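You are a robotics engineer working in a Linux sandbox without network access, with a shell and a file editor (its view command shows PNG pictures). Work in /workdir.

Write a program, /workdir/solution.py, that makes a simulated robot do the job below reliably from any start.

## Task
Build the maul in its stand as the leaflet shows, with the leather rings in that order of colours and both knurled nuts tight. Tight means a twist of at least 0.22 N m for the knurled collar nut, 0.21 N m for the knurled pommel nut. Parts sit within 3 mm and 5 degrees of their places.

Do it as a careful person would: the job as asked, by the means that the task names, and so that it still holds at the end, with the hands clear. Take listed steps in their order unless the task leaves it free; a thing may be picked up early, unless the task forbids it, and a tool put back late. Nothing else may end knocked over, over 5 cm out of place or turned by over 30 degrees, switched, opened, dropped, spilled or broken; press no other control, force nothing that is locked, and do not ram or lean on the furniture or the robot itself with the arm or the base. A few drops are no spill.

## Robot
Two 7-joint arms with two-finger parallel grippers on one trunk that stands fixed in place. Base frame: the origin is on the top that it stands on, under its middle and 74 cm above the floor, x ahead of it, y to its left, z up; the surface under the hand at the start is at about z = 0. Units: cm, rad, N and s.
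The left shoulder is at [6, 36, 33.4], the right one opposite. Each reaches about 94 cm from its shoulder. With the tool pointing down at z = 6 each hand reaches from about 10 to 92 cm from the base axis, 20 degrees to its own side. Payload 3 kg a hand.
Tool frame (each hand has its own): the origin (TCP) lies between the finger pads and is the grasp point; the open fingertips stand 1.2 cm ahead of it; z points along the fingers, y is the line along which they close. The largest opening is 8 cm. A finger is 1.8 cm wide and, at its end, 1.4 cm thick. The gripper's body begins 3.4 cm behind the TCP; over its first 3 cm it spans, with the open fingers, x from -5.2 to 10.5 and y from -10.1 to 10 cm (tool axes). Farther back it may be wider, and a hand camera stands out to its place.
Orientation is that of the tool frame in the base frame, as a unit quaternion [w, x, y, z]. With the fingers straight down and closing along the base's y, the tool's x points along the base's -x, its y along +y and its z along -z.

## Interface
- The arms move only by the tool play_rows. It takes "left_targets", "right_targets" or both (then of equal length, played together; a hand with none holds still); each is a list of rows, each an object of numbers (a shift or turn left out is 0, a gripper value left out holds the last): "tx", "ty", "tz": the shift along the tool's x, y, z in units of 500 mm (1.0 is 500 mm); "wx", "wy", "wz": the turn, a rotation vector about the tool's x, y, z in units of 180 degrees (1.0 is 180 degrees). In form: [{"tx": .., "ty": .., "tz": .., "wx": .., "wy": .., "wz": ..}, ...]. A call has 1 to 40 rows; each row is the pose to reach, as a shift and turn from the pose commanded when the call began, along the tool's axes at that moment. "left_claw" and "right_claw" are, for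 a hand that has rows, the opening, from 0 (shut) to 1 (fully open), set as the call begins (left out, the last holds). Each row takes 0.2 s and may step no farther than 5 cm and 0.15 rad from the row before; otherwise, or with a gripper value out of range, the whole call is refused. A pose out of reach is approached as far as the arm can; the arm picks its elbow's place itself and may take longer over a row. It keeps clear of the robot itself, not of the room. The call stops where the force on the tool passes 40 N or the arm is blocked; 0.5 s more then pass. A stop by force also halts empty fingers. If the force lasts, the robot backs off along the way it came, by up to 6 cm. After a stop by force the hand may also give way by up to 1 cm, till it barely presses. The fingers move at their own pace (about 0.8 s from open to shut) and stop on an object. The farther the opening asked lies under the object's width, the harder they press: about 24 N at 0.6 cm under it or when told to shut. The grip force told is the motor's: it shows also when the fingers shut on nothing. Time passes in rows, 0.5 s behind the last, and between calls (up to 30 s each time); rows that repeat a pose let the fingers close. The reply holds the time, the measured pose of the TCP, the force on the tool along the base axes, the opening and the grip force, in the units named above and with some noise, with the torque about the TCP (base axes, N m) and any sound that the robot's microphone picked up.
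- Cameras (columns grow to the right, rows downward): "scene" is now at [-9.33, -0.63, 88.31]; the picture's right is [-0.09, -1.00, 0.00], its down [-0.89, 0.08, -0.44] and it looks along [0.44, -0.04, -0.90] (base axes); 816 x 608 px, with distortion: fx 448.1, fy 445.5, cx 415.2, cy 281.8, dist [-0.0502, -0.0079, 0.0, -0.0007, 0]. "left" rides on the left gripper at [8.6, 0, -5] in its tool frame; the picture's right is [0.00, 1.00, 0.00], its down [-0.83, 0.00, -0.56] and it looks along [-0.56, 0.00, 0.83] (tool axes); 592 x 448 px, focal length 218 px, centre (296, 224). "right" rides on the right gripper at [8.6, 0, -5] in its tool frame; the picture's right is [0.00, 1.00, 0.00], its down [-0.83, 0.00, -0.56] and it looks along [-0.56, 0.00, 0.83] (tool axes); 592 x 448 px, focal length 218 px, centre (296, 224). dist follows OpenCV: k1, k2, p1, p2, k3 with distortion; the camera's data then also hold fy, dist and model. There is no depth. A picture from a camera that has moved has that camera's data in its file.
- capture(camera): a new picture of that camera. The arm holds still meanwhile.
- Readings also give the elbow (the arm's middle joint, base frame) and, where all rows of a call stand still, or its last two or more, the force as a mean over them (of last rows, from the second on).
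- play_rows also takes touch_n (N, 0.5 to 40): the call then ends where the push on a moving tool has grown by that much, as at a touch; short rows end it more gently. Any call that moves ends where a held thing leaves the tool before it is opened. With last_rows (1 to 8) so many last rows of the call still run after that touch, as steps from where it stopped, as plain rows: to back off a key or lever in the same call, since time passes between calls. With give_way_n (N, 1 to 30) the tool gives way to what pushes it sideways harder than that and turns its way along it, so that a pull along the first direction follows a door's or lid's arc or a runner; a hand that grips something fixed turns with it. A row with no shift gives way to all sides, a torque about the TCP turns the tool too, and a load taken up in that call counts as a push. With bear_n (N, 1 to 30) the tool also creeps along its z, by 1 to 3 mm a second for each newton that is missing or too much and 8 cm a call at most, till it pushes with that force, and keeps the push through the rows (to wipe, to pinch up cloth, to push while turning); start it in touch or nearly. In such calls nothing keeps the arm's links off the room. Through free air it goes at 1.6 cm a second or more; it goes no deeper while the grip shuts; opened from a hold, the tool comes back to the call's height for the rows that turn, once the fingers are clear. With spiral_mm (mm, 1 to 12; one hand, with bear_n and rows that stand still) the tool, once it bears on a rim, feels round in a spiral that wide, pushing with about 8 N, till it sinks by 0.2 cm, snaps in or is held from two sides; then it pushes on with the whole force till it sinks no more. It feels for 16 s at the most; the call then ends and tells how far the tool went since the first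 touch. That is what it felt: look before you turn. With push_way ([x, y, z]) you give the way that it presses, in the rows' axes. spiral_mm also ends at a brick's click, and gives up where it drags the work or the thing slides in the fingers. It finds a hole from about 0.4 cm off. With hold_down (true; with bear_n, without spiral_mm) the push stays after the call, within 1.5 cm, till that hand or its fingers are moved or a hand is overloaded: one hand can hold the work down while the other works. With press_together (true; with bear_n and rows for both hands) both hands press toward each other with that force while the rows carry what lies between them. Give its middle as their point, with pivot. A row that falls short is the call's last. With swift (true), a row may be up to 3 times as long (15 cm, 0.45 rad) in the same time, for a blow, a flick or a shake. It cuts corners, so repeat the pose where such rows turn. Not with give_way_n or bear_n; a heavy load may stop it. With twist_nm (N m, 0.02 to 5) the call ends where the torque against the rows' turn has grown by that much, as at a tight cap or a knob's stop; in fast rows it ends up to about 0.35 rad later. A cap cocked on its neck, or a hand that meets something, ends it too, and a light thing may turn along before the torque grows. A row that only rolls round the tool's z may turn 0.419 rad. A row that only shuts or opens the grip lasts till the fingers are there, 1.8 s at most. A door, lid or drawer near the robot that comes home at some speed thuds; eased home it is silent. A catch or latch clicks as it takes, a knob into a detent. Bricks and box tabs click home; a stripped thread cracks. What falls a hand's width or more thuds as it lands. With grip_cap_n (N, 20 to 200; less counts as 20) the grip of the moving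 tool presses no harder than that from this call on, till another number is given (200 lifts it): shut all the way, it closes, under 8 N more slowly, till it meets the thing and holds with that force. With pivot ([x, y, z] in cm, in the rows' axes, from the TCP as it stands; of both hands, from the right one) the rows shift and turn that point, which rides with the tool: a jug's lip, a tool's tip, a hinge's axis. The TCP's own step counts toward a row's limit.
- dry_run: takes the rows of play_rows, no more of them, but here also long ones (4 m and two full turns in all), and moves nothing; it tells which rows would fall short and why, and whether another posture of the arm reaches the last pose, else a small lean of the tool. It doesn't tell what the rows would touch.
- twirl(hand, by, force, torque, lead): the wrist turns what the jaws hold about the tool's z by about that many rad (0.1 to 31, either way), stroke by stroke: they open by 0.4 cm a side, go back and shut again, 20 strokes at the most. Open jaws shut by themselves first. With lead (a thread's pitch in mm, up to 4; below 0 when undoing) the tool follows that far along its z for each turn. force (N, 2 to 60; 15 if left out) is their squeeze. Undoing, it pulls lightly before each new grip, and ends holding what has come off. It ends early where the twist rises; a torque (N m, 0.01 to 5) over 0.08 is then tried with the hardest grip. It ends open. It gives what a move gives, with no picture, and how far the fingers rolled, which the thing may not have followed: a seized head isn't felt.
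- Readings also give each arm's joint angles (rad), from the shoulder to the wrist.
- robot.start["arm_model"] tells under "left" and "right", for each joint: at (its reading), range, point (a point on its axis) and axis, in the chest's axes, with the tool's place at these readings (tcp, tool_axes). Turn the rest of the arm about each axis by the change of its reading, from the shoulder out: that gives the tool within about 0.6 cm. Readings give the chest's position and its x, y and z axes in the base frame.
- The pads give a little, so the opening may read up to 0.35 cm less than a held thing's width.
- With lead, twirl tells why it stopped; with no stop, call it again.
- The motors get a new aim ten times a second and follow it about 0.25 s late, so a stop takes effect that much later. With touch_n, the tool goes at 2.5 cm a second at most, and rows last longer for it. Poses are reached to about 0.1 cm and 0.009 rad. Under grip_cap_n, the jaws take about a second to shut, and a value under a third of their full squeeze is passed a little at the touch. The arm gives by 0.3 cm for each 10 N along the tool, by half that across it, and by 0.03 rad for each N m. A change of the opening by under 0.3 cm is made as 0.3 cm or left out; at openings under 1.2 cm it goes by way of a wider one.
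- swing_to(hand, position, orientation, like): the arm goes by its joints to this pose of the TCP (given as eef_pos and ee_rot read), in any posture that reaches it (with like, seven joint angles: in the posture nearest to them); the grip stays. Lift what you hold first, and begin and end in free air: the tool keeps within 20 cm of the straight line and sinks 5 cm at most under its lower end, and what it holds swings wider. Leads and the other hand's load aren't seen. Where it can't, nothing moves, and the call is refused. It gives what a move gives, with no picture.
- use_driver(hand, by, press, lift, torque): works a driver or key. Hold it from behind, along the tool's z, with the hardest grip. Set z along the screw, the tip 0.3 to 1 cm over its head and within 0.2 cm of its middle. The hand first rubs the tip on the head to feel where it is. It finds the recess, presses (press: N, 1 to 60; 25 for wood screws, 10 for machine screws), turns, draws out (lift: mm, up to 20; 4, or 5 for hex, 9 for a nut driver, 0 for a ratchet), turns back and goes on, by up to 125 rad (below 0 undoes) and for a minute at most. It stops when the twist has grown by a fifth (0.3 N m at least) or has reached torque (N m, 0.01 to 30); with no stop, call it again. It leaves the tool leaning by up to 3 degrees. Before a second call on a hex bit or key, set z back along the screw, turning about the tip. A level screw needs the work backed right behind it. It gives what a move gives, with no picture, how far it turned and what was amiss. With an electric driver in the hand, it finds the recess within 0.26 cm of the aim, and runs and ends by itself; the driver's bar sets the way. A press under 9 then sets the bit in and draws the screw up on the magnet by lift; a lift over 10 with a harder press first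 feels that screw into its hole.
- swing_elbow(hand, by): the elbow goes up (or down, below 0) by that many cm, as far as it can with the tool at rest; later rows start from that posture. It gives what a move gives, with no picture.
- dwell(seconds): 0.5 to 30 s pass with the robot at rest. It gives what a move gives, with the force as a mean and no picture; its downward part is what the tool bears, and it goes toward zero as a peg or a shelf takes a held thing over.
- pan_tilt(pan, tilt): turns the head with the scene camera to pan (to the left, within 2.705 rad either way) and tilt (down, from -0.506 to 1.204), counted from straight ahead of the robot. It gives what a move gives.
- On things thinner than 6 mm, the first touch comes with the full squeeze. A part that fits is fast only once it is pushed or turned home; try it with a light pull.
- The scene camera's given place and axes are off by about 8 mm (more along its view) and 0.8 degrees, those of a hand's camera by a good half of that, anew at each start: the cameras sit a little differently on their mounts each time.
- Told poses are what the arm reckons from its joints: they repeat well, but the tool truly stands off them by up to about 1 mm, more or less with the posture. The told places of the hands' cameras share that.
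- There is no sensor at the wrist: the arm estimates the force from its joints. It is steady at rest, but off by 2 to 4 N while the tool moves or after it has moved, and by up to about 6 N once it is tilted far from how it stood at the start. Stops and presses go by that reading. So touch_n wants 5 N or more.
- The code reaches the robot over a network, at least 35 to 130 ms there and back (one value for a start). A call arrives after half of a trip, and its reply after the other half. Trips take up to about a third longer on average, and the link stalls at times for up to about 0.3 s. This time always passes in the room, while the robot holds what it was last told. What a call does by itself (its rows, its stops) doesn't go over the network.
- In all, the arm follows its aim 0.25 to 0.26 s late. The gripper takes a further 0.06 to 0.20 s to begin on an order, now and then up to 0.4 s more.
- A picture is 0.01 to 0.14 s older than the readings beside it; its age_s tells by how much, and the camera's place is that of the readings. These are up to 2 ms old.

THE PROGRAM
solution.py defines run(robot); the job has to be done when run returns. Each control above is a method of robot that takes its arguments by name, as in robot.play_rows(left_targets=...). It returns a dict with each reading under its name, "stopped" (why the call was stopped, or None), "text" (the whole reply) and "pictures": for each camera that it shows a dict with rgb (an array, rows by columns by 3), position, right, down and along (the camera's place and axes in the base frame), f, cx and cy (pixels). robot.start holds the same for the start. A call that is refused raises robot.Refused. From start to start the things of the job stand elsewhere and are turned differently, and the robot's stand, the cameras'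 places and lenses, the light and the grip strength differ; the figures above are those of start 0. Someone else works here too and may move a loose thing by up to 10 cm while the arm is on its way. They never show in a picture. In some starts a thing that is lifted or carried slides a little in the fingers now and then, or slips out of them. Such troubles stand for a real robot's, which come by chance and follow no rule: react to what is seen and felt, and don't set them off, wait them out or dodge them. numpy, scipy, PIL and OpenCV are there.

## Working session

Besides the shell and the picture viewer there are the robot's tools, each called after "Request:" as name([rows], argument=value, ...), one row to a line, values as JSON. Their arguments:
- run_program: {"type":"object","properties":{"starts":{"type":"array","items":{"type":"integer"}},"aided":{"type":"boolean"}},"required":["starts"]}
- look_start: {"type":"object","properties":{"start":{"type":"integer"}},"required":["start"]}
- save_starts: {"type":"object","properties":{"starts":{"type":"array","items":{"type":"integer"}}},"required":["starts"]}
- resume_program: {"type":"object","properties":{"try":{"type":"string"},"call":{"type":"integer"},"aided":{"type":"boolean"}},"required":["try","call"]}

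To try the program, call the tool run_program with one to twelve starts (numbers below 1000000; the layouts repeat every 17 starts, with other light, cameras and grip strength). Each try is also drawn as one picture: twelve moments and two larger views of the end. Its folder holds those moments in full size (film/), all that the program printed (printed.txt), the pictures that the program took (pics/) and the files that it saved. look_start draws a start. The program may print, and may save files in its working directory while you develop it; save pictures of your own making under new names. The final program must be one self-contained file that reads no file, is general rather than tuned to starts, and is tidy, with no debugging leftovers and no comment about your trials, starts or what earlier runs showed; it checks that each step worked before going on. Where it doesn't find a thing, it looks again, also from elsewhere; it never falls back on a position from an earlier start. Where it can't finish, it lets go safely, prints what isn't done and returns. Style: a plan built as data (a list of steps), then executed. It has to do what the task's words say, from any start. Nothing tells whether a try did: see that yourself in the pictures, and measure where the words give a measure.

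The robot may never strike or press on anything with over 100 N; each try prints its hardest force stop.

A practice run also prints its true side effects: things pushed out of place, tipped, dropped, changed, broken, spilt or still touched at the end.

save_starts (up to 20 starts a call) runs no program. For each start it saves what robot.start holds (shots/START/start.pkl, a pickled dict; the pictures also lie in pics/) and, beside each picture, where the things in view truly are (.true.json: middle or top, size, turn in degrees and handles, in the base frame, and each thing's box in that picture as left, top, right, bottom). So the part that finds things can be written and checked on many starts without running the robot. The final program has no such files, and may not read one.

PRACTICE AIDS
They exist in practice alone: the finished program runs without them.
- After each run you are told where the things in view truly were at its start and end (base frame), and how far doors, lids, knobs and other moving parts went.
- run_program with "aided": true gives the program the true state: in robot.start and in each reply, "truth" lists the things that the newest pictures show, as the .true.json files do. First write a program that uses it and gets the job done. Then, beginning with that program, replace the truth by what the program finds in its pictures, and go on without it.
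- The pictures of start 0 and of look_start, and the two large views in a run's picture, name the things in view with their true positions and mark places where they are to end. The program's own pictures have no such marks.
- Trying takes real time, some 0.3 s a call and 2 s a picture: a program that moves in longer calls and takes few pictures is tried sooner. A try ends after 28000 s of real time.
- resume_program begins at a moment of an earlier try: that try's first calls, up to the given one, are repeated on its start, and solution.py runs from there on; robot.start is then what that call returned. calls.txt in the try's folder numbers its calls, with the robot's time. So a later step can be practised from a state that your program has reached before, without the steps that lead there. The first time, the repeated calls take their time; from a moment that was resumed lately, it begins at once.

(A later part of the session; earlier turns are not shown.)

Request:
resume_program(try="runs/006_start1", call=19, aided=true)

```text
start 1: the program crashed; ended at 116 s after 48 calls; force stops 0; side effects: none; picture: runs/012_start1/film.png
truly, at the start (base frame, cm): maul core middle [59.9, 31.3, 10.2], turned -16.0 degrees; wide brass washer middle [42.9, 25.7, 0.4], turned 9.0 degrees; nylon head middle [14.1, 20.8, 3.0], turned 160.0 degrees; black leather ring middle [26.9, 2.3, 0.5], turned 98.0 degrees; cream leather ring middle [27.4, 31.3, 0.5], turned -12.0 degrees; brown leather ring middle [31.0, -24.6, 0.5], turned 38.0 degrees; brown leather ring middle [26.9, -13.1, 0.5], turned 7.0 degrees; red leather ring middle [9.8, -21.8, 0.5], turned 72.0 degrees; brown leather ring middle [44.0, 0.7, 0.5], turned -72.0 degrees; brown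 leather ring middle [36.7, -7.0, 0.5], turned 100.0 degrees; cream leather ring middle [16.4, 7.3, 0.5], turned 80.0 degrees; black leather ring middle [41.2, -23.3, 0.5], turned 101.0 degrees; butt plate middle [28.1, 15.9, 0.4], turned 44.0 degrees; knurled collar nut middle [29.4, 24.6, 0.8], turned 118.0 degrees; knurled pommel nut middle [34.8, 16.3, 1.1], turned -174.0 degrees; maul leaflet middle [61.0, -0.6, 13.3], turned -92.0 degrees
truly, at the end (base frame, cm): maul core middle [36.0, 4.5, 11.4], turned -30.0 degrees; wide brass washer middle [36.0, 4.5, 2.6], turned -7.0 degrees; nylon head middle [35.9, 4.4, 6.0], turned 128.0 degrees; black leather ring middle [26.9, 2.3, 0.5], turned 98.0 degrees; cream leather ring middle [27.4, 31.3, 0.5], turned -12.0 degrees; brown leather ring middle [31.0, -24.6, 0.5], turned 38.0 degrees; brown leather ring middle [26.9, -13.1, 0.5], turned 7.0 degrees; red leather ring middle [9.8, -21.8, 0.5], turned 72.0 degrees; brown leather ring middle [44.0, 0.7, 0.5], turned -72.0 degrees; brown leather ring middle [36.7, -7.0, 0.5], turned 100.0 degrees; cream leather ring middle [16.4, 7.3, 0.5], turned 80.0 degrees; black leather ring middle [41.2, -23.3, 0.5], turned 101.0 degrees; butt plate middle [28.1, 15.9, 0.4], turned 44.0 degrees; knurled collar nut middle [29.4, 24.6, 0.8], turned 118.0 degrees; knurled pommel nut middle [34.8, 16.3, 1.1], turned -174.0 degrees
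9 0.0 ('dq', np.float64(0.01))
#27 79.5 play_ r [14.14, 20.84, 9.19] F [-0.6, -2.6, 1.5] M [0.22, -0.25, 0.16] w 6.6 0.1 
#29 83.7 play_ r [14.14, 20.79, 5.24] F [0.6, -3.5, 1.5] M [0.34, 0.03, 0.17] w 6.6 0.0 
#30 85.4 play_ r [14.14, 20.8, 5.24] F [0.8, -3.3, 1.4] M [0.37, 0.06, 0.15] w 5.18 23.2 
#31 87.0 play_ r [14.14, 20.75, 15.06] F [-0.2, -1.5, 0.8] M [0.05, -0.11, -0.19] w 5.18 22.4 
#32 89.3 swing r [27.52, 12.01, 29.09] F [-1.0, -1.8, -0.1] M [0.19, -0.2, 0.02] w 5.18 22.7 ('dq', np.float64(0.16))
#33 90.7 swing r [36.0, 4.5, 29.23] F [-1.3, -2.2, -0.9] M [0.13, -0.22, -0.02] w 5.18 23.6 ('dq', np.float64(0.0))
#35 91.9 play_ r [35.96, 4.55, 27.36] F [-0.4, -2.6, -0.1] M [0.19, -0.08, 0.06] w 5.18 22.7 
#36 92.9 play_ r [35.96, 4.54, 27.37] F [-0.3, -2.6, -0.1] M [0.19, -0.07, 0.05] w 5.18 23.1 
#37 93.9 play_ r [35.96, 4.55, 27.37] F [-0.4, -2.6, -0.1] M [0.19, -0.07, 0.05] w 5.18 22.5 
#38 95.0 play_ r [36.08, 4.44, 27.38] F [0.0, -1.9, 0.7] M [0.07, 0.0, 0.04] w 5.18 23.3 
#39 96.0 play_ r [35.98, 4.53, 27.33] F [0.3, -1.6, 0.7] M [0.05, -0.02, 0.05] w 5.18 22.8 
#40 97.0 play_ r [35.98, 4.44, 27.4] F [0.9, -1.6, 1.1] M [0.03, 0.07, 0.03] w 5.18 23.1 
#41 104.5 play_ r [35.98, 4.49, 18.96] F [-0.8, -3.3, 0.9] M [0.31, -0.14, 0.22] w 5.18 22.9 
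#43 105.8 play_ r [35.98, 4.49, 18.97] F [-0.8, -3.2, 2.2] M [0.31, -0.13, 0.21] w 6.57 0.2 heard: thud 
#44 107.5 play_ r [35.96, 4.52, 26.97] F [-0.4, -0.5, 1.1] M [0.01, -0.12, -0.19] w 6.57 0.0 
   TRUE maul core [36.0, 4.5, 11.4] -30.0 0 [1.2, 21.6]
   TRUE nylon head [35.9, 4.4, 6.0] 128.0 0 [3.0, 9.0]
#46 110.2 swing r [55.0, -38.14, 31.37] F [-1.6, -2.2, 1.6] M [0.13, -0.1, 0.06] w 6.57 0.0 ('dq', np.float64(0.01))
#47 113.3 swing r [30.77, -76.33, 35.79] F [-0.2, -1.7, -1.1] M [0.15, -0.12, 0.02] w 6.57 0.0 ('dq', np.float64(0.04))
#48 115.7 swing r [-12.73, -76.83, 39.99] F [0.9, -2.1, 1.3] M [0.27, -0.11, 0.08] w 6.57 0.1 ('dq', np.float64(0.07))
Traceback (most recent call last):
  File "solution.py", line 479, in run
    put(robot,L,S,(29.4,24.6),1.65,1.6,1.35,9,'collar')
    ~~~^^^^^^^^^^^^^^^^^^^^^^^^^^^^^^^^^^^^^^^^^^^^^^^^
  File "solution.py", line 462, in put
    m,i,q=arm.rank(P,op)[0]; arm.swing(q,P[i][0])
          ~~~~~~~~~~~~~~^^^
IndexError: list index out of range
```

```bash
cd /workdir && ls -la . src runs && cat src/a_geom.py src/b_kin.py
```

```text
.:
total 116
drwxr-xr-x  8 agent agent  4096 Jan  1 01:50 .
drwxr-xr-x 22 root  root   4096 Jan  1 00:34 ..
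-rw-r--r--  1 agent agent   694 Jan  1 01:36 dev.py
-rw-r--r--  1 agent agent  1500 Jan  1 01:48 devlib.py
-rw-r--r--  1 agent agent  1226 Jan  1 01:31 lib0.py
-rw-r--r--  1 agent agent  2238 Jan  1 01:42 lib1.py
-rw-r--r--  1 agent agent   605 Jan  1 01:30 m.py
-rw-r--r--  1 agent agent   176 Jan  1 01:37 m1.npy
drwxr-xr-x  2 agent agent  4096 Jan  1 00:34 pics
-rw-r--r--  1 agent agent  1648 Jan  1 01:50 proto.py
drwxr-xr-x 13 agent agent  4096 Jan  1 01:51 runs
drwxr-xr-x 19 agent agent  4096 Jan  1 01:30 shots
-rw-r--r--  1 agent agent 23163 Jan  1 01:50 solution.py
drwxr-xr-x  2 agent agent  4096 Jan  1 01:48 src
drwxr-xr-x  3 agent agent  4096 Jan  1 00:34 start0
-rw-r--r--  1 agent agent  4097 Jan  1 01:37 t1.py
-rw-r--r--  1 agent agent   966 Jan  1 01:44 t2.py
-rw-r--r--  1 agent agent  1631 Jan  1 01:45 t3.py
-rw-r--r--  1 agent agent  1471 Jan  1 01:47 t4.py
-rw-r--r--  1 agent agent   516 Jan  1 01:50 t5.py
-rw-r--r--  1 agent agent  1252 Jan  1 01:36 tmpview.py
drwxr-xr-x  2 agent agent  4096 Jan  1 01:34 v

runs:
total 52
drwxr-xr-x 13 agent agent 4096 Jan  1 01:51 .
drwxr-xr-x  8 agent agent 4096 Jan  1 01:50 ..
drwxr-xr-x  3 agent agent 4096 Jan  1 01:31 002_start16
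drwxr-xr-x  4 agent agent 4096 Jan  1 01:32 003_start1
drwxr-xr-x  4 agent agent 4096 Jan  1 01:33 004_start1
drwxr-xr-x  4 agent agent 4096 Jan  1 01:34 005_start3
drwxr-xr-x  4 agent agent 4096 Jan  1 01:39 006_start1
drwxr-xr-x  4 agent agent 4096 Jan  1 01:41 007_start1
drwxr-xr-x  4 agent agent 4096 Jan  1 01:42 008_start1
drwxr-xr-x  4 agent agent 4096 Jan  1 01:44 009_start1
drwxr-xr-x  4 agent agent 4096 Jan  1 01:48 010_start3
drwxr-xr-x  4 agent agent 4096 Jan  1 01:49 011_start3
drwxr-xr-x  4 agent agent 4096 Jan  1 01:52 012_start1

src:
total 32
drwxr-xr-x 2 agent agent  4096 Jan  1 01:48 .
drwxr-xr-x 8 agent agent  4096 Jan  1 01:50 ..
-rw-r--r-- 1 agent agent  1928 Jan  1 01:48 a_geom.py
-rw-r--r-- 1 agent agent  7259 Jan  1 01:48 b_kin.py
-rw-r--r-- 1 agent agent 10495 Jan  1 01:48 c_arm.py
import itertools

import cv2
import numpy as np
from scipy.ndimage import maximum_filter
from scipy.optimize import least_squares
from scipy.sparse.csgraph import dijkstra
from scipy.spatial.transform import Rotation

# ---------------------------------------------------------------- geometry

UP = np.array([0.0, 0.0, 1.0])
TOOL_DOWN = np.diag([-1.0, 1.0, -1.0])


def rot(vector):
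    return Rotation.from_rotvec(vector).as_matrix()


def rotvec(matrix):
    return Rotation.from_matrix(matrix).as_rotvec()


def tool_axes(yaw, tilt=0.0):
    """Fingers down with the camera looking along yaw; tilt swings the fingers that way."""
    return rot([0, 0, yaw]) @ rot([0, -tilt, 0]) @ TOOL_DOWN


def heading(angle):
    return np.array([np.cos(angle), np.sin(angle), 0.0])


def bearing(vector):
    return float(np.arctan2(vector[1], vector[0]))


def wrap(angle, period=2 * np.pi):
    return (angle + period / 2) % period - period / 2


def at(point, z):
    return np.array([point[0], point[1], z], float)


def unit(vectors):
    return vectors / np.maximum(np.linalg.norm(vectors, axis=-1, keepdims=True), 1e-9)


def gap(a, b):
    """Distance between two points as seen from above."""
    return float(np.hypot(a[0] - b[0], a[1] - b[1]))


def spokes(count):
    angles = np.arange(count) * 2 * np.pi / count
    return np.stack([np.cos(angles), np.sin(angles), np.zeros(count)], 1)


def circle(centre, radius, count=48):
    """Points and outward normals of a level circle."""
    normals = spokes(count)
    return np.asarray(centre) + radius * normals, normals


def hexagon(centre, across, yaw, count=7):
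    """Points and outward normals of a level hexagon with one flat facing yaw."""
    normals = np.repeat(spokes(6) @ rot([0, 0, -yaw]), count, 0)
    along = np.tile(np.linspace(-0.21, 0.21, count), 6)[:, None] * np.cross(UP, normals)
    return np.asarray(centre) + across * (normals / 2 + along), normals


# ---------------------------------------------------------------- kinematics


class Chain:
    """Kinematics of one arm; every method takes one set of joint angles or a batch of them."""

    def __init__(self, model, chest, chest_axes):
        self.ref = np.array(model["at"])
        self.low, self.high = np.array(model["range"]).T
        self.points = np.array(model["point"]) @ chest_axes + chest
        self.axes = unit(np.array(model["axis"]) @ chest_axes)
        self.tcp = np.array(model["tcp"]) @ chest_axes + chest
        self.tool_ref = (np.array(model["tool_axes"]) @ chest_axes).T
        self.shoulder = self.points[0]
        self.skew = np.cross(np.eye(3), self.axes[:, None])

    def links(self, q):
        """Turn and shift of each link from the reference posture, the fixed base first."""
        angle = (np.asarray(q) - self.ref)[..., None, None]
        own = np.eye(3) + np.sin(angle) * self.skew + (1 - np.cos(angle)) * (self.skew @ self.skew)
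        moved = self.points[..., None] - own @ self.points[..., None]
        turns = np.zeros(angle.shape[:-3] + (8, 3, 3)) + np.eye(3)
        shifts = np.zeros(angle.shape[:-3] + (8, 3, 1))
        for j in range(7):
            turns[..., j + 1, :, :] = turns[..., j, :, :] @ own[..., j, :, :]
            shifts[..., j + 1, :, :] = shifts[..., j, :, :] + turns[..., j, :, :] @ moved[..., j, :, :]
        return turns, shifts[..., 0]

    def tool(self, q):
        turns, shifts = self.links(q)
        return turns[..., 7, :, :] @ self.tcp + shifts[..., 7, :], turns[..., 7, :, :] @ self.tool_ref

    def solve(self, q, pos, axes, rounds):
        """Smallest joint change that brings the tool to a pose; also the miss in cm and the agility."""
        for step in range(rounds + 1):
            turns, shifts = self.links(q)
            tcp = turns[:, 7] @ self.tcp + shifts[:, 7]
            twist = rotvec(axes @ (turns[:, 7] @ self.tool_ref).transpose(0, 2, 1))
            error = np.concatenate([(pos - tcp) / 40, twist], 1)
            spin = (turns[:, :7] @ self.axes[..., None])[..., 0]
            lever = tcp[:, None] - (turns[:, :7] @ self.points[..., None])[..., 0] - shifts[:, :7]
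            jacobian = np.concatenate([np.cross(spin, lever) / 40, spin], 2)
            square = jacobian.transpose(0, 2, 1) @ jacobian
            if step == rounds:
                return q, 40 * np.linalg.norm(error, axis=1), np.sqrt(np.abs(np.linalg.det(square)))
            change = (jacobian @ np.linalg.solve(square + 1e-3 * np.eye(6), error[..., None]))[..., 0]
            q = q + change / np.maximum(1, np.abs(change).max(1, keepdims=True) / 0.4)
            middle = (self.low[6] + self.high[6]) / 2
            if rounds > 10:
                q[:, 6] = middle + wrap(q[:, 6] - middle)
                q[:, :6] = np.clip(q[:, :6], self.low[:6] + 0.15, self.high[:6] - 0.15)

    def slack(self, q):
        """How far the joint nearest to an end stop is from it."""
        return np.minimum(q - self.low, self.high - q).min(-1)

    def seeds(self, pos, count, rng):
        """Elbow-up postures that face each of the given places, from plain to wide-swung."""
        reach = np.repeat(pos - self.shoulder, count, 0)
        spread = np.tile(np.linspace(0, 1, count) ** 0.5, len(pos))[:, None]
        q = rng.uniform(-1, 1, (len(reach), 7)) * spread * [1.4, 0.9, 1.4, 0.6, 1.6, 0.7, 0.0]
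        q += [0.0, 0.1, 0.0, 2.2, 0.0, 1.0, -0.8]
        q[:, 0] += np.arctan2(reach[:, 1], reach[:, 0]) * self.axes[0, 2]
        return q

    def body(self):
        """Balls that wrap the arm in its reference posture, as rows of link, centre and radius."""
        shoulder, _, upper_end, elbow, wrist, _, _ = self.points
        upper = unit(upper_end - shoulder)
        fore = self.axes[4] * np.sign(self.axes[4] @ (wrist - elbow))
        side, hinge, bend, tool = self.axes[1], self.axes[3], self.axes[5], self.tool_ref[:, 2]
        roll = self.tcp + ((wrist - self.tcp) @ tool) * tool
        balls = [(0, at(shoulder, z) + [x, y, 0], r) for x, y, z, r in
                 [(0, 0, 9, 7), (0, 0, 1, 8), (-8, 4, 2, 7), (-8, -4, 2, 7), (-6, 0, 8, 7)]]
        balls += [(1, at(shoulder, z), 6.2) for z in (16, 22)]
        for s in (-1, 1):
            balls += [(1, shoulder + s * 7.5 * side, 6.3), (1, shoulder + s * 3.5 * side - 7 * UP, 6.2),
                      (2, shoulder + s * 3.5 * side + 7 * upper, 6.2), (3, elbow + s * 5.5 * hinge, 6.0),
                      (3, (elbow + shoulder + 25 * upper) / 2 + s * 3 * hinge, 6.0),
                      (4, (elbow + wrist - 30 * fore) / 2 + s * 3 * hinge, 6.0)]
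        balls += [(2, shoulder + d * upper, 6.2) for d in (13, 19, 25)]
        balls += [(5, wrist - d * fore + s * bend, r) for d, s, r in
                  [(29, 0, 6.2), (23, 0, 6.2), (18, 3.5, 5.5), (12, 7.5, 4.5), (6, 8.5, 4.5), (0, 7.5, 5.8)]]
        balls += [(6, wrist + 0.5 * bend, 5.6), (6, (wrist + roll) / 2, 5.2)]
        balls += [(6, roll + d * tool, 5.0) for d in (-5, -1, 3, 7)]
        hand = [(0, y, z, 3.1) for y in (-7.8, -4, 0, 4, 7.8) for z in (-6, -9)]
        hand += [(-3.3, 0, -7, 2.9), (8.8, 0, -5.3, 2.2), (5.5, 0, -7.3, 1.6), (0, 6, -13, 3.4), (0, -6, -13, 3.4)]
        return balls + self.on_tool(hand)

    def on_tool(self, balls):
        return [(7, self.tcp + self.tool_ref @ ball[:3], ball[3]) for ball in balls]

    def place(self, balls, q):
        """Centres of the balls in each posture, and their radii."""
        link, centres, radii = map(np.array, zip(*balls))
        turns, shifts = self.links(q)
        return np.einsum("...sij,sj->...si", turns[..., link, :, :], centres) + shifts[..., link, :], radii


def ball_gaps(centres, radii, others, other_radii):
    """Smallest gap between two sets of balls, for each posture."""
    square = ((centres ** 2).sum(-1)[..., None] + (others ** 2).sum(-1)[..., None, :]
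              - 2 * centres @ np.swapaxes(others, -1, -2))
    return (np.sqrt(np.maximum(square, 0)) - radii[:, None] - other_radii).min((-1, -2))


def solid(origin, yaw, faces):
    """A convex body from faces given as (outward normal, a point on the face) in its own axes."""
    turn = rot([0, 0, yaw])
    normals = unit(np.array([face[0] for face in faces], float)) @ turn.T
    points = np.array([face[1] for face in faces], float) @ turn.T + at(origin, 0)
    return normals, (normals * points).sum(1)


class Room:
    """What the arms keep clear of: upright posts (x, y, radius, top) and convex solids."""

    def __init__(self):
        self.posts = {}
        self.solids = {}

    def gaps(self, centres, radii, ignore=()):
        least = np.full(centres.shape[:-1], 50.0)
        for name, (x, y, radius, top) in self.posts.items():
            if name not in ignore:
                out, over = np.hypot(centres[..., 0] - x, centres[..., 1] - y) - radius, centres[..., 2] - top
                outside = np.hypot(np.maximum(out, 0), np.maximum(over, 0))
                least = np.minimum(least, outside + np.minimum(np.maximum(out, over), 0))
        for name, (normals, offsets) in self.solids.items():
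            if name not in ignore:
                least = np.minimum(least, (centres @ normals.T - offsets).max(-1))
        return (least - radii).min(-1)
```

```bash
cd /workdir && cat src/c_arm.py devlib.py proto.py && tail -60 solution.py
```

```text
# ---------------------------------------------------------------- moving an arm


class Halt(Exception):
    """The job cannot go on."""


class Retry(Exception):
    """A step went wrong in a way that a fresh attempt may cure."""


class Arm:
    """One arm: its readings, the pose last commanded, and motions that are checked before they run."""

    SELF_MARGIN = 1.0
    MIN_SLACK = 0.1

    def __init__(self, robot, readings, name, room):
        self.robot, self.readings, self.name, self.room = robot, readings, name, room
        self.chain = Chain(readings["arm_model"][name], np.array(readings["chest position"]),
                           np.array(readings["chest axes"]))
        self.balls = self.chain.body()
        self.rng = np.random.default_rng(0)
        self.aim = self.pos, self.axes
        self.other = None
        self.load = []
        self.mount = np.zeros(6)

    @property
    def pos(self):
        return np.array(self.readings[self.name + "_eef_pos"], float)

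    @property
    def axes(self):
        return Rotation.from_quat(np.roll(self.readings[self.name + "_ee_rot"], -1)).as_matrix()

    @property
    def joints(self):
        return np.array(self.readings[self.name + "_joint angles"], float)

    @property
    def width(self):
        return self.readings[self.name + "_width"]

    @property
    def force(self):
        return np.array(self.readings[self.name + "_force"], float)

    @property
    def moment(self):
        return np.array(self.readings[self.name + "_moment"], float)

    def send(self, control, **arguments):
        try:
            reply = getattr(self.robot, control)(**arguments)
        except self.robot.Refused as refusal:
            raise Retry(f"{control} was refused: {refusal}") from None
        self.readings.update(reply)
        return reply

    # Rows

    def rows(self, poses):
        pos, axes = self.aim
        keys = ("tx", "ty", "tz", "wx", "wy", "wz")
        return [dict(zip(keys, map(float, [*((p - pos) @ axes / 50), *(rotvec(axes.T @ a) / np.pi)])))
                for p, a in poses]

    def follow(self, poses, opening=None, **options):
        """Play the poses as rows; true if the last one was reached with no stop."""
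        if opening is not None:
            options[self.name + "_claw"] = float(np.clip(opening / 8, 0, 1))
        for first in range(0, len(poses), 40):
            batch = poses[first:first + 40]
            reply = self.send("play_rows", **{self.name + "_targets": self.rows(batch)}, **options)
            pos, axes = batch[-1]
            turned = np.linalg.norm(rotvec(axes.T @ self.axes)) < 0.02
            short = "out of reach" in reply["text"] or np.linalg.norm(pos - self.pos) > 0.8
            if reply["stopped"] or short or "bear_n" in options:
                self.aim = self.pos, axes if turned else self.axes
                return False
            self.aim = pos, axes
        return True

    def line(self, pos, axes=None, pace=4.0, **options):
        """Move straight to a pose, easing in and out, by at most pace cm a row."""
        start, start_axes = self.aim
        turn = rotvec(start_axes.T @ (start_axes if axes is None else axes))
        count = int(np.ceil(np.pi / 2 * max(np.linalg.norm(pos - start) / pace, np.linalg.norm(turn) / 0.13, 0.1)))
        shares = (1 - np.cos(np.pi * np.arange(1, count + 1) / count)) / 2
        return self.follow([(start + s * (pos - start), start_axes @ rot(s * turn)) for s in [*shares, 1.0]],
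                           **options)

    def reach(self, pos, axes=None, **options):
        if not self.line(pos, axes, **options):
            raise Retry(f"the {self.name} hand was held up on its way")

    def settle(self, pos, within=0.035):
        """Work off the last fraction of a millimetre that friction leaves, as seen from above."""
        for _ in range(5):
            miss = at(pos - self.pos, 0)
            if np.linalg.norm(miss) < within:
                return
            self.reach(self.aim[0] + 0.7 * miss)

    def touch_down(self, z, force=6.0, pace=0.4):
        """Sink to a height; true if nothing was met."""
        return self.line(at(self.aim[0], z), pace=pace, touch_n=force)

    def grip(self, opening, **options):
        self.follow([self.aim] * 2, opening, **options)

    # Clearance and planning

    def clearance(self, q, opening=None, ignore=()):
        """Room left around the arm and its load in each posture, in cm."""
        half = (self.width if opening is None else opening) / 2
        fingers = [(x, s * (half + y), z, r) for s in (-1, 1)
                   for x, y, z, r in [(0.4, 0.7, 0.5, 0.8), (-0.4, 0.7, 0.5, 0.8), (0, 1, -0.9, 1.2), (0, 1.7, -2.4, 1.4)]]
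        balls = self.balls + self.chain.on_tool(fingers + self.load)
        link = np.array([ball[0] for ball in balls])
        centres, radii = self.chain.place(balls, q)
        others, other_radii = self.other.chain.place(self.other.balls, self.other.joints)
        moving, far, near = link >= 2, link >= 6, link <= 1
        bulky = moving & (np.arange(len(balls)) < len(self.balls))
        return np.min([self.room.gaps(centres[:, moving], radii[moving], ignore),
                       (centres[:, bulky, 2] - radii[bulky]).min(1) + 1.0,
                       ball_gaps(centres[:, moving], radii[moving], others, other_radii) - self.SELF_MARGIN,
                       ball_gaps(centres[:, far], radii[far], centres[:, near], radii[near]) - self.SELF_MARGIN], 0)

    def trace(self, q, pos, axes, opening, ignore):
        """Follow tool paths from postures as the controller would: end postures and the worst margins."""
        room, slack, agility = np.full((3, len(q)), np.inf)
        for step in range(pos.shape[1]):
            q, miss, nimble = self.chain.solve(q, pos[:, step], axes[:, step], 3)
            room = np.minimum(room, np.where(miss < 0.1, self.clearance(q, opening, ignore), -50))
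            slack, agility = np.minimum(slack, self.chain.slack(q)), np.minimum(agility, nimble)
        return q, room, slack, agility

    def rank(self, paths, opening=None, ignore=(), bias=0.0, seeds=6):
        """Ways to run the given tool paths, best first, as (merit, path number, first posture)."""
        pos = np.array([[p for p, _ in path] for path in paths])
        axes = np.array([[a for _, a in path] for path in paths])
        number = np.repeat(np.arange(len(paths)), seeds)
        q = self.chain.seeds(pos[:, -1], seeds, self.rng)
        q, miss, _ = self.chain.solve(q, pos[number, -1], axes[number, -1], 30)
        q, number = q[miss < 0.05], number[miss < 0.05]
        if not len(q):
            return []
        q, room, slack, agility = self.trace(q, pos[number, ::-1], axes[number, ::-1], opening, ignore)
        merit = (np.minimum(room, 1.5) + 0.4 * np.minimum(room, 4.0) + 4 * np.minimum(slack, 0.35)
                 + 2 * np.minimum(agility, 0.6) - 0.5 * np.abs(q[:, 4]) - 0.5 * np.abs(wrap(q[:, 2]))
                 - 0.1 * np.abs(q - self.joints).max(1) + (np.zeros(len(paths)) + bias)[number])
        good = np.flatnonzero((room > 0) & (slack > self.MIN_SLACK) & (agility > 0.08))
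        return [(merit[i], number[i], q[i]) for i in good[np.argsort(-merit[good])]]

    def can_follow(self, path, opening=None, ignore=()):
        """Whether the tool path can be run from the present posture."""
        _, room, slack, _ = self.trace(self.joints[None], np.array([[p for p, _ in path]]),
                                       np.array([[a for _, a in path]]), opening, ignore)
        return room[0] > -0.3 and slack[0] > 0.03

    def route(self, goal):
        """Postures leading to the goal, found among random ones with the hand held high."""
        ends = np.array([self.joints, goal])
        wanted = min(2.5, self.clearance(ends).min() - 0.3)

        def free(a, b):
            q = np.linspace(a, b, int(np.abs(a - b).max() / 0.04) + 2)
            return self.clearance(q).min() > wanted and self.chain.tool(q)[1][:, 2, 2].max() < steepest

        steepest = max(-0.85, self.chain.tool(ends)[1][:, 2, 2].max() + 0.1)
        if free(*ends):
            return [goal]
        q = ends[0] + self.rng.uniform(-0.15, 1.15, (300, 1)) * (ends[1] - ends[0])
        pos, axes = self.chain.tool(q + self.rng.normal(0, 0.2, q.shape))
        pos[:, 2] = self.rng.uniform(26, 48, len(q))
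        upright = np.array([tool_axes(bearing(-a[:, 0])) for a in axes])
        q, miss, _ = self.chain.solve(q, pos, upright, 15)
        nodes = np.concatenate([ends, q[(miss < 0.1) & (self.clearance(q) > wanted)]])
        lengths = np.linalg.norm(nodes[:, None] - nodes, axis=2) + 0.5
        known = set()
        for _ in range(400):
            before = dijkstra(lengths, indices=1, return_predecessors=True)[1]
            if before[0] < 0:
                break
            way = [0]
            while way[-1] != 1:
                way.append(before[way[-1]])
            for a, b in zip(way, way[1:]):
                if (a, b) not in known and not free(nodes[a], nodes[b]):
                    lengths[a, b] = lengths[b, a] = np.inf
                    break
                known.add((a, b))
            else:
                return list(nodes[way[1:]])
        raise Retry(f"the {self.name} arm finds no clear way")

    def swing(self, goal, pose=None):
        """Travel by the joints to a posture, in legs short enough to keep to the checked route."""
        stops = [self.joints]
        for posture in self.route(goal):
            for legs in range(1, 8):
                way = self.chain.tool(np.linspace(stops[-1], posture, 2 * legs + 1))[0]
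                bulge = way[1::2] - (way[:-1:2] + way[2::2]) / 2
                if np.linalg.norm(bulge, axis=1).max() < 9 and bulge[:, 2].min() > -3:
                    break
            stops += list(np.linspace(stops[-1], posture, legs + 1)[1:])
        for posture in stops[1:]:
            pos, axes = pose if pose is not None and posture is stops[-1] else self.chain.tool(posture)
            orientation = np.roll(Rotation.from_matrix(axes).as_quat(), 1)
            reply = self.send("swing_to", hand=self.name, position=pos.tolist(), orientation=orientation.tolist(),
                              like=posture.tolist())
            if reply["stopped"] or np.linalg.norm(self.pos - pos) > 1.0:
                self.aim = self.pos, self.axes
                raise Retry(f"the {self.name} arm was stopped on its way")
            self.aim = pos, axes

class Spy:
    def __init__(s,robot,verbose=True): s.r=robot; s.start=robot.start; s.Refused=robot.Refused; s.n=0; s.verbose=verbose
    def __getattr__(s,k):
        def f(**a):
            t=getattr(s.r,k)(**a); s.n+=1
            h=a.get('hand') or ('left' if 'left_targets' in a else 'right' if 'right_targets' in a else None)
            extra=[l[:230] for l in t['text'].split('\n') if not l.startswith(('left_','right_','clock','chest','head pan','left joints','right joints','taken'))]
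            if h and 'clock' in t and (s.verbose or extra):
                print(f"#{s.n} {t['clock']} {k[:5]} {h[0]}",t[h+'_eef_pos'],'F',t[h+'_force'],'M',t[h+'_moment'],'w',t[h+'_width'],t[h+'_grip_force'],*extra, ('dq',np.abs(np.array(a['like'])-t[h+'_joint angles']).max().round(2)) if 'like' in a else '')
            elif extra: print(f'#{s.n}',k,*extra)
            return t
        return f
def show_truth(robot,*names):
    for x in robot.capture(camera='scene')['truth']:
        if any(n in x['name'] for n in names): print('   TRUE',x['name'],x['centre'],x['yaw'],x['tilt'],x['foot_top_z'])
def mkarms(robot):
    room=Room(); rd=dict(robot.start)
    L,R=Arm(robot,rd,'left',room),Arm(robot,rd,'right',room); L.other,R.other=R,L
    return room,L,R
def goto(arm,poses,**k):
    o=arm.rank([[p] for p in poses],**k); m,i,q=o[0]; arm.swing(q,poses[i])
def park(arm):
    s=np.sign(arm.chain.shoulder[1]); a=s*2.0
    goto(arm,[(at(arm.chain.shoulder+45*heading(a),40),tool_axes(a))],seeds=1)
def setup(robot,S,leaf):
    room,L,R=mkarms(robot)
    room.solids['wall']=solid(S,0,[((-1,0,0),(36.5,0,0))])
    room.posts['foot']=(0,0,6,7)
    room.solids['bracket']=solid((0,0),0,[((1,0,0),(7,0,0)),((-1,0,0),(-10,0,0)),((0,1,0),(0,2.8,0)),((0,-1,0),(0,-2.8,0)),((0,0,1),(0,0,11))])
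    room.solids['pole']=solid((0,0),0,[((1,0,.2),(3,0,11)),((-1,0,-.2),(-2.5,0,11)),((0,1,0),(0,2.3,0)),((0,-1,0),(0,-2.3,0))])
    room.solids['leaf']=solid(leaf,0,[((-.866,0,.5),(-10.5,0,0)),((0,0,1),(0,0,27.5)),((0,1,0),(0,22,0)),((0,-1,0),(0,-22,0))])
    room.solids['leaf2']=solid(S,0,[((-.866,0,.5),(14,0,0)),((0,0,1),(0,0,27.5)),((0,1,0),(0,-52,0))])
    room.solids['stand']=solid(S,0,[((1,0,0),(3.4,0,0)),((-1,0,0),(-3.4,0,0)),((0,1,0),(0,5.8,0)),((0,-1,0),(0,-5.8,0)),((0,0,1),(0,0,2))])
    room.posts['rod']=(*S,.8,22)
    return room,L,R
YAWS=np.radians(np.arange(0,360,15))
def put(robot,arm,S,xy,r,h,gz,seat,name):
    op=2*r+1.4
    P=[[(at(xy,z),tool_axes(y)) for z in (15,10,gz)] for y in YAWS]
    m,i,q=arm.rank(P,op)[0]; arm.swing(q,P[i][0])
    arm.reach(at(xy,gz+4),opening=op); robot.capture(camera=arm.name)
    arm.touch_down(gz); arm.grip(0); arm.reach(at(xy,15))
    arm.load=[(0,0,gz-z,r) for z in np.arange(h/2 if h<3 else 2,h,2)]
    P=[[(at(S,z),tool_axes(y)) for z in (24+gz,19)] for y in YAWS]
    m,i,q=arm.rank(P,ignore=('rod',))[0]; arm.swing(q,P[i][0]); arm.load=[]
    robot.capture(camera=arm.name)
    arm.reach(at(S,22.2+gz)); arm.settle(at(S,0))
    arm.touch_down(max(19,seat+gz-.1)); robot.capture(camera=arm.name)
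    if name=='pommel': return
    arm.grip(op); arm.reach(at(S,27)); show_truth(robot,'core',name)
                raise Retry(f"the {self.name} arm was stopped on its way")
            self.aim = pos, axes

class Spy:
    def __init__(s,robot,verbose=True): s.r=robot; s.start=robot.start; s.Refused=robot.Refused; s.n=0; s.verbose=verbose
    def __getattr__(s,k):
        def f(**a):
            t=getattr(s.r,k)(**a); s.n+=1
            h=a.get('hand') or ('left' if 'left_targets' in a else 'right' if 'right_targets' in a else None)
            extra=[l[:230] for l in t['text'].split('\n') if not l.startswith(('left_','right_','clock','chest','head pan','left joints','right joints','taken'))]
            if h and 'clock' in t and (s.verbose or extra):
                print(f"#{s.n} {t['clock']} {k[:5]} {h[0]}",t[h+'_eef_pos'],'F',t[h+'_force'],'M',t[h+'_moment'],'w',t[h+'_width'],t[h+'_grip_force'],*extra, ('dq',np.abs(np.array(a['like'])-t[h+'_joint angles']).max().round(2)) if 'like' in a else '')
            elif extra: print(f'#{s.n}',k,*extra)
            return t
        return f
def show_truth(robot,*names):
    for x in robot.capture(camera='scene')['truth']:
        if any(n in x['name'] for n in names): print('   TRUE',x['name'],x['centre'],x['yaw'],x['tilt'],x['foot_top_z'])
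def mkarms(robot):
    room=Room(); rd=dict(robot.start)
    L,R=Arm(robot,rd,'left',room),Arm(robot,rd,'right',room); L.other,R.other=R,L
    return room,L,R
def goto(arm,poses,**k):
    o=arm.rank([[p] for p in poses],**k); m,i,q=o[0]; arm.swing(q,poses[i])
def park(arm):
    s=np.sign(arm.chain.shoulder[1]); a=s*2.0
    goto(arm,[(at(arm.chain.shoulder+45*heading(a),40),tool_axes(a))],seeds=1)
def setup(robot,S,leaf):
    room,L,R=mkarms(robot)
    room.solids['wall']=solid(S,0,[((-1,0,0),(36.5,0,0))])
    room.posts['foot']=(0,0,6,7)
    room.solids['bracket']=solid((0,0),0,[((1,0,0),(7,0,0)),((-1,0,0),(-10,0,0)),((0,1,0),(0,2.8,0)),((0,-1,0),(0,-2.8,0)),((0,0,1),(0,0,11))])
    room.solids['pole']=solid((0,0),0,[((1,0,.2),(3,0,11)),((-1,0,-.2),(-2.5,0,11)),((0,1,0),(0,2.3,0)),((0,-1,0),(0,-2.3,0))])
    room.solids['leaf']=solid(leaf,0,[((-.866,0,.5),(-10.5,0,0)),((0,0,1),(0,0,27.5)),((0,1,0),(0,22,0)),((0,-1,0),(0,-22,0))])
    room.solids['leaf2']=solid(S,0,[((-.866,0,.5),(14,0,0)),((0,0,1),(0,0,27.5)),((0,1,0),(0,-52,0))])
    room.solids['stand']=solid(S,0,[((1,0,0),(3.4,0,0)),((-1,0,0),(-3.4,0,0)),((0,1,0),(0,5.8,0)),((0,-1,0),(0,-5.8,0)),((0,0,1),(0,0,2))])
    room.posts['rod']=(*S,.8,22)
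    return room,L,R
YAWS=np.radians(np.arange(0,360,15))
def put(robot,arm,S,xy,r,h,gz,seat,name):
    op=2*r+1.4
    P=[[(at(xy,z),tool_axes(y)) for z in (15,10,gz)] for y in YAWS]
    m,i,q=arm.rank(P,op)[0]; arm.swing(q,P[i][0])
    arm.reach(at(xy,gz+4),opening=op); robot.capture(camera=arm.name)
    arm.touch_down(gz); arm.grip(0); arm.reach(at(xy,15))
    arm.load=[(0,0,gz-z,r) for z in np.arange(h/2 if h<3 else 2,h,2)]
    P=[[(at(S,z),tool_axes(y)) for z in (24+gz,19)] for y in YAWS]
    m,i,q=arm.rank(P,ignore=('rod',))[0]; arm.swing(q,P[i][0]); arm.load=[]
    robot.capture(camera=arm.name)
    arm.reach(at(S,22.2+gz)); arm.settle(at(S,0))
    arm.touch_down(max(19,seat+gz-.1)); robot.capture(camera=arm.name)
    if name=='pommel': return
    arm.grip(op); arm.reach(at(S,27)); show_truth(robot,'core',name)
def run(robot):
    robot=Spy(robot); S=np.array([36.,4.5]); room,L,R=setup(robot,S,(61,-.6))
    L.grip(3); L.reach(at(S,28)); park(R)
    S3=at(S,0)
    put(robot,L,S,(42.87,25.65),2.4,.8,1.35,2.2,'washer'); park(L)
    put(robot,R,S,(14.1,20.8),2.6,6,5.2,3,'head'); park(R)
    put(robot,L,S,(29.4,24.6),1.65,1.6,1.35,9,'collar')
```

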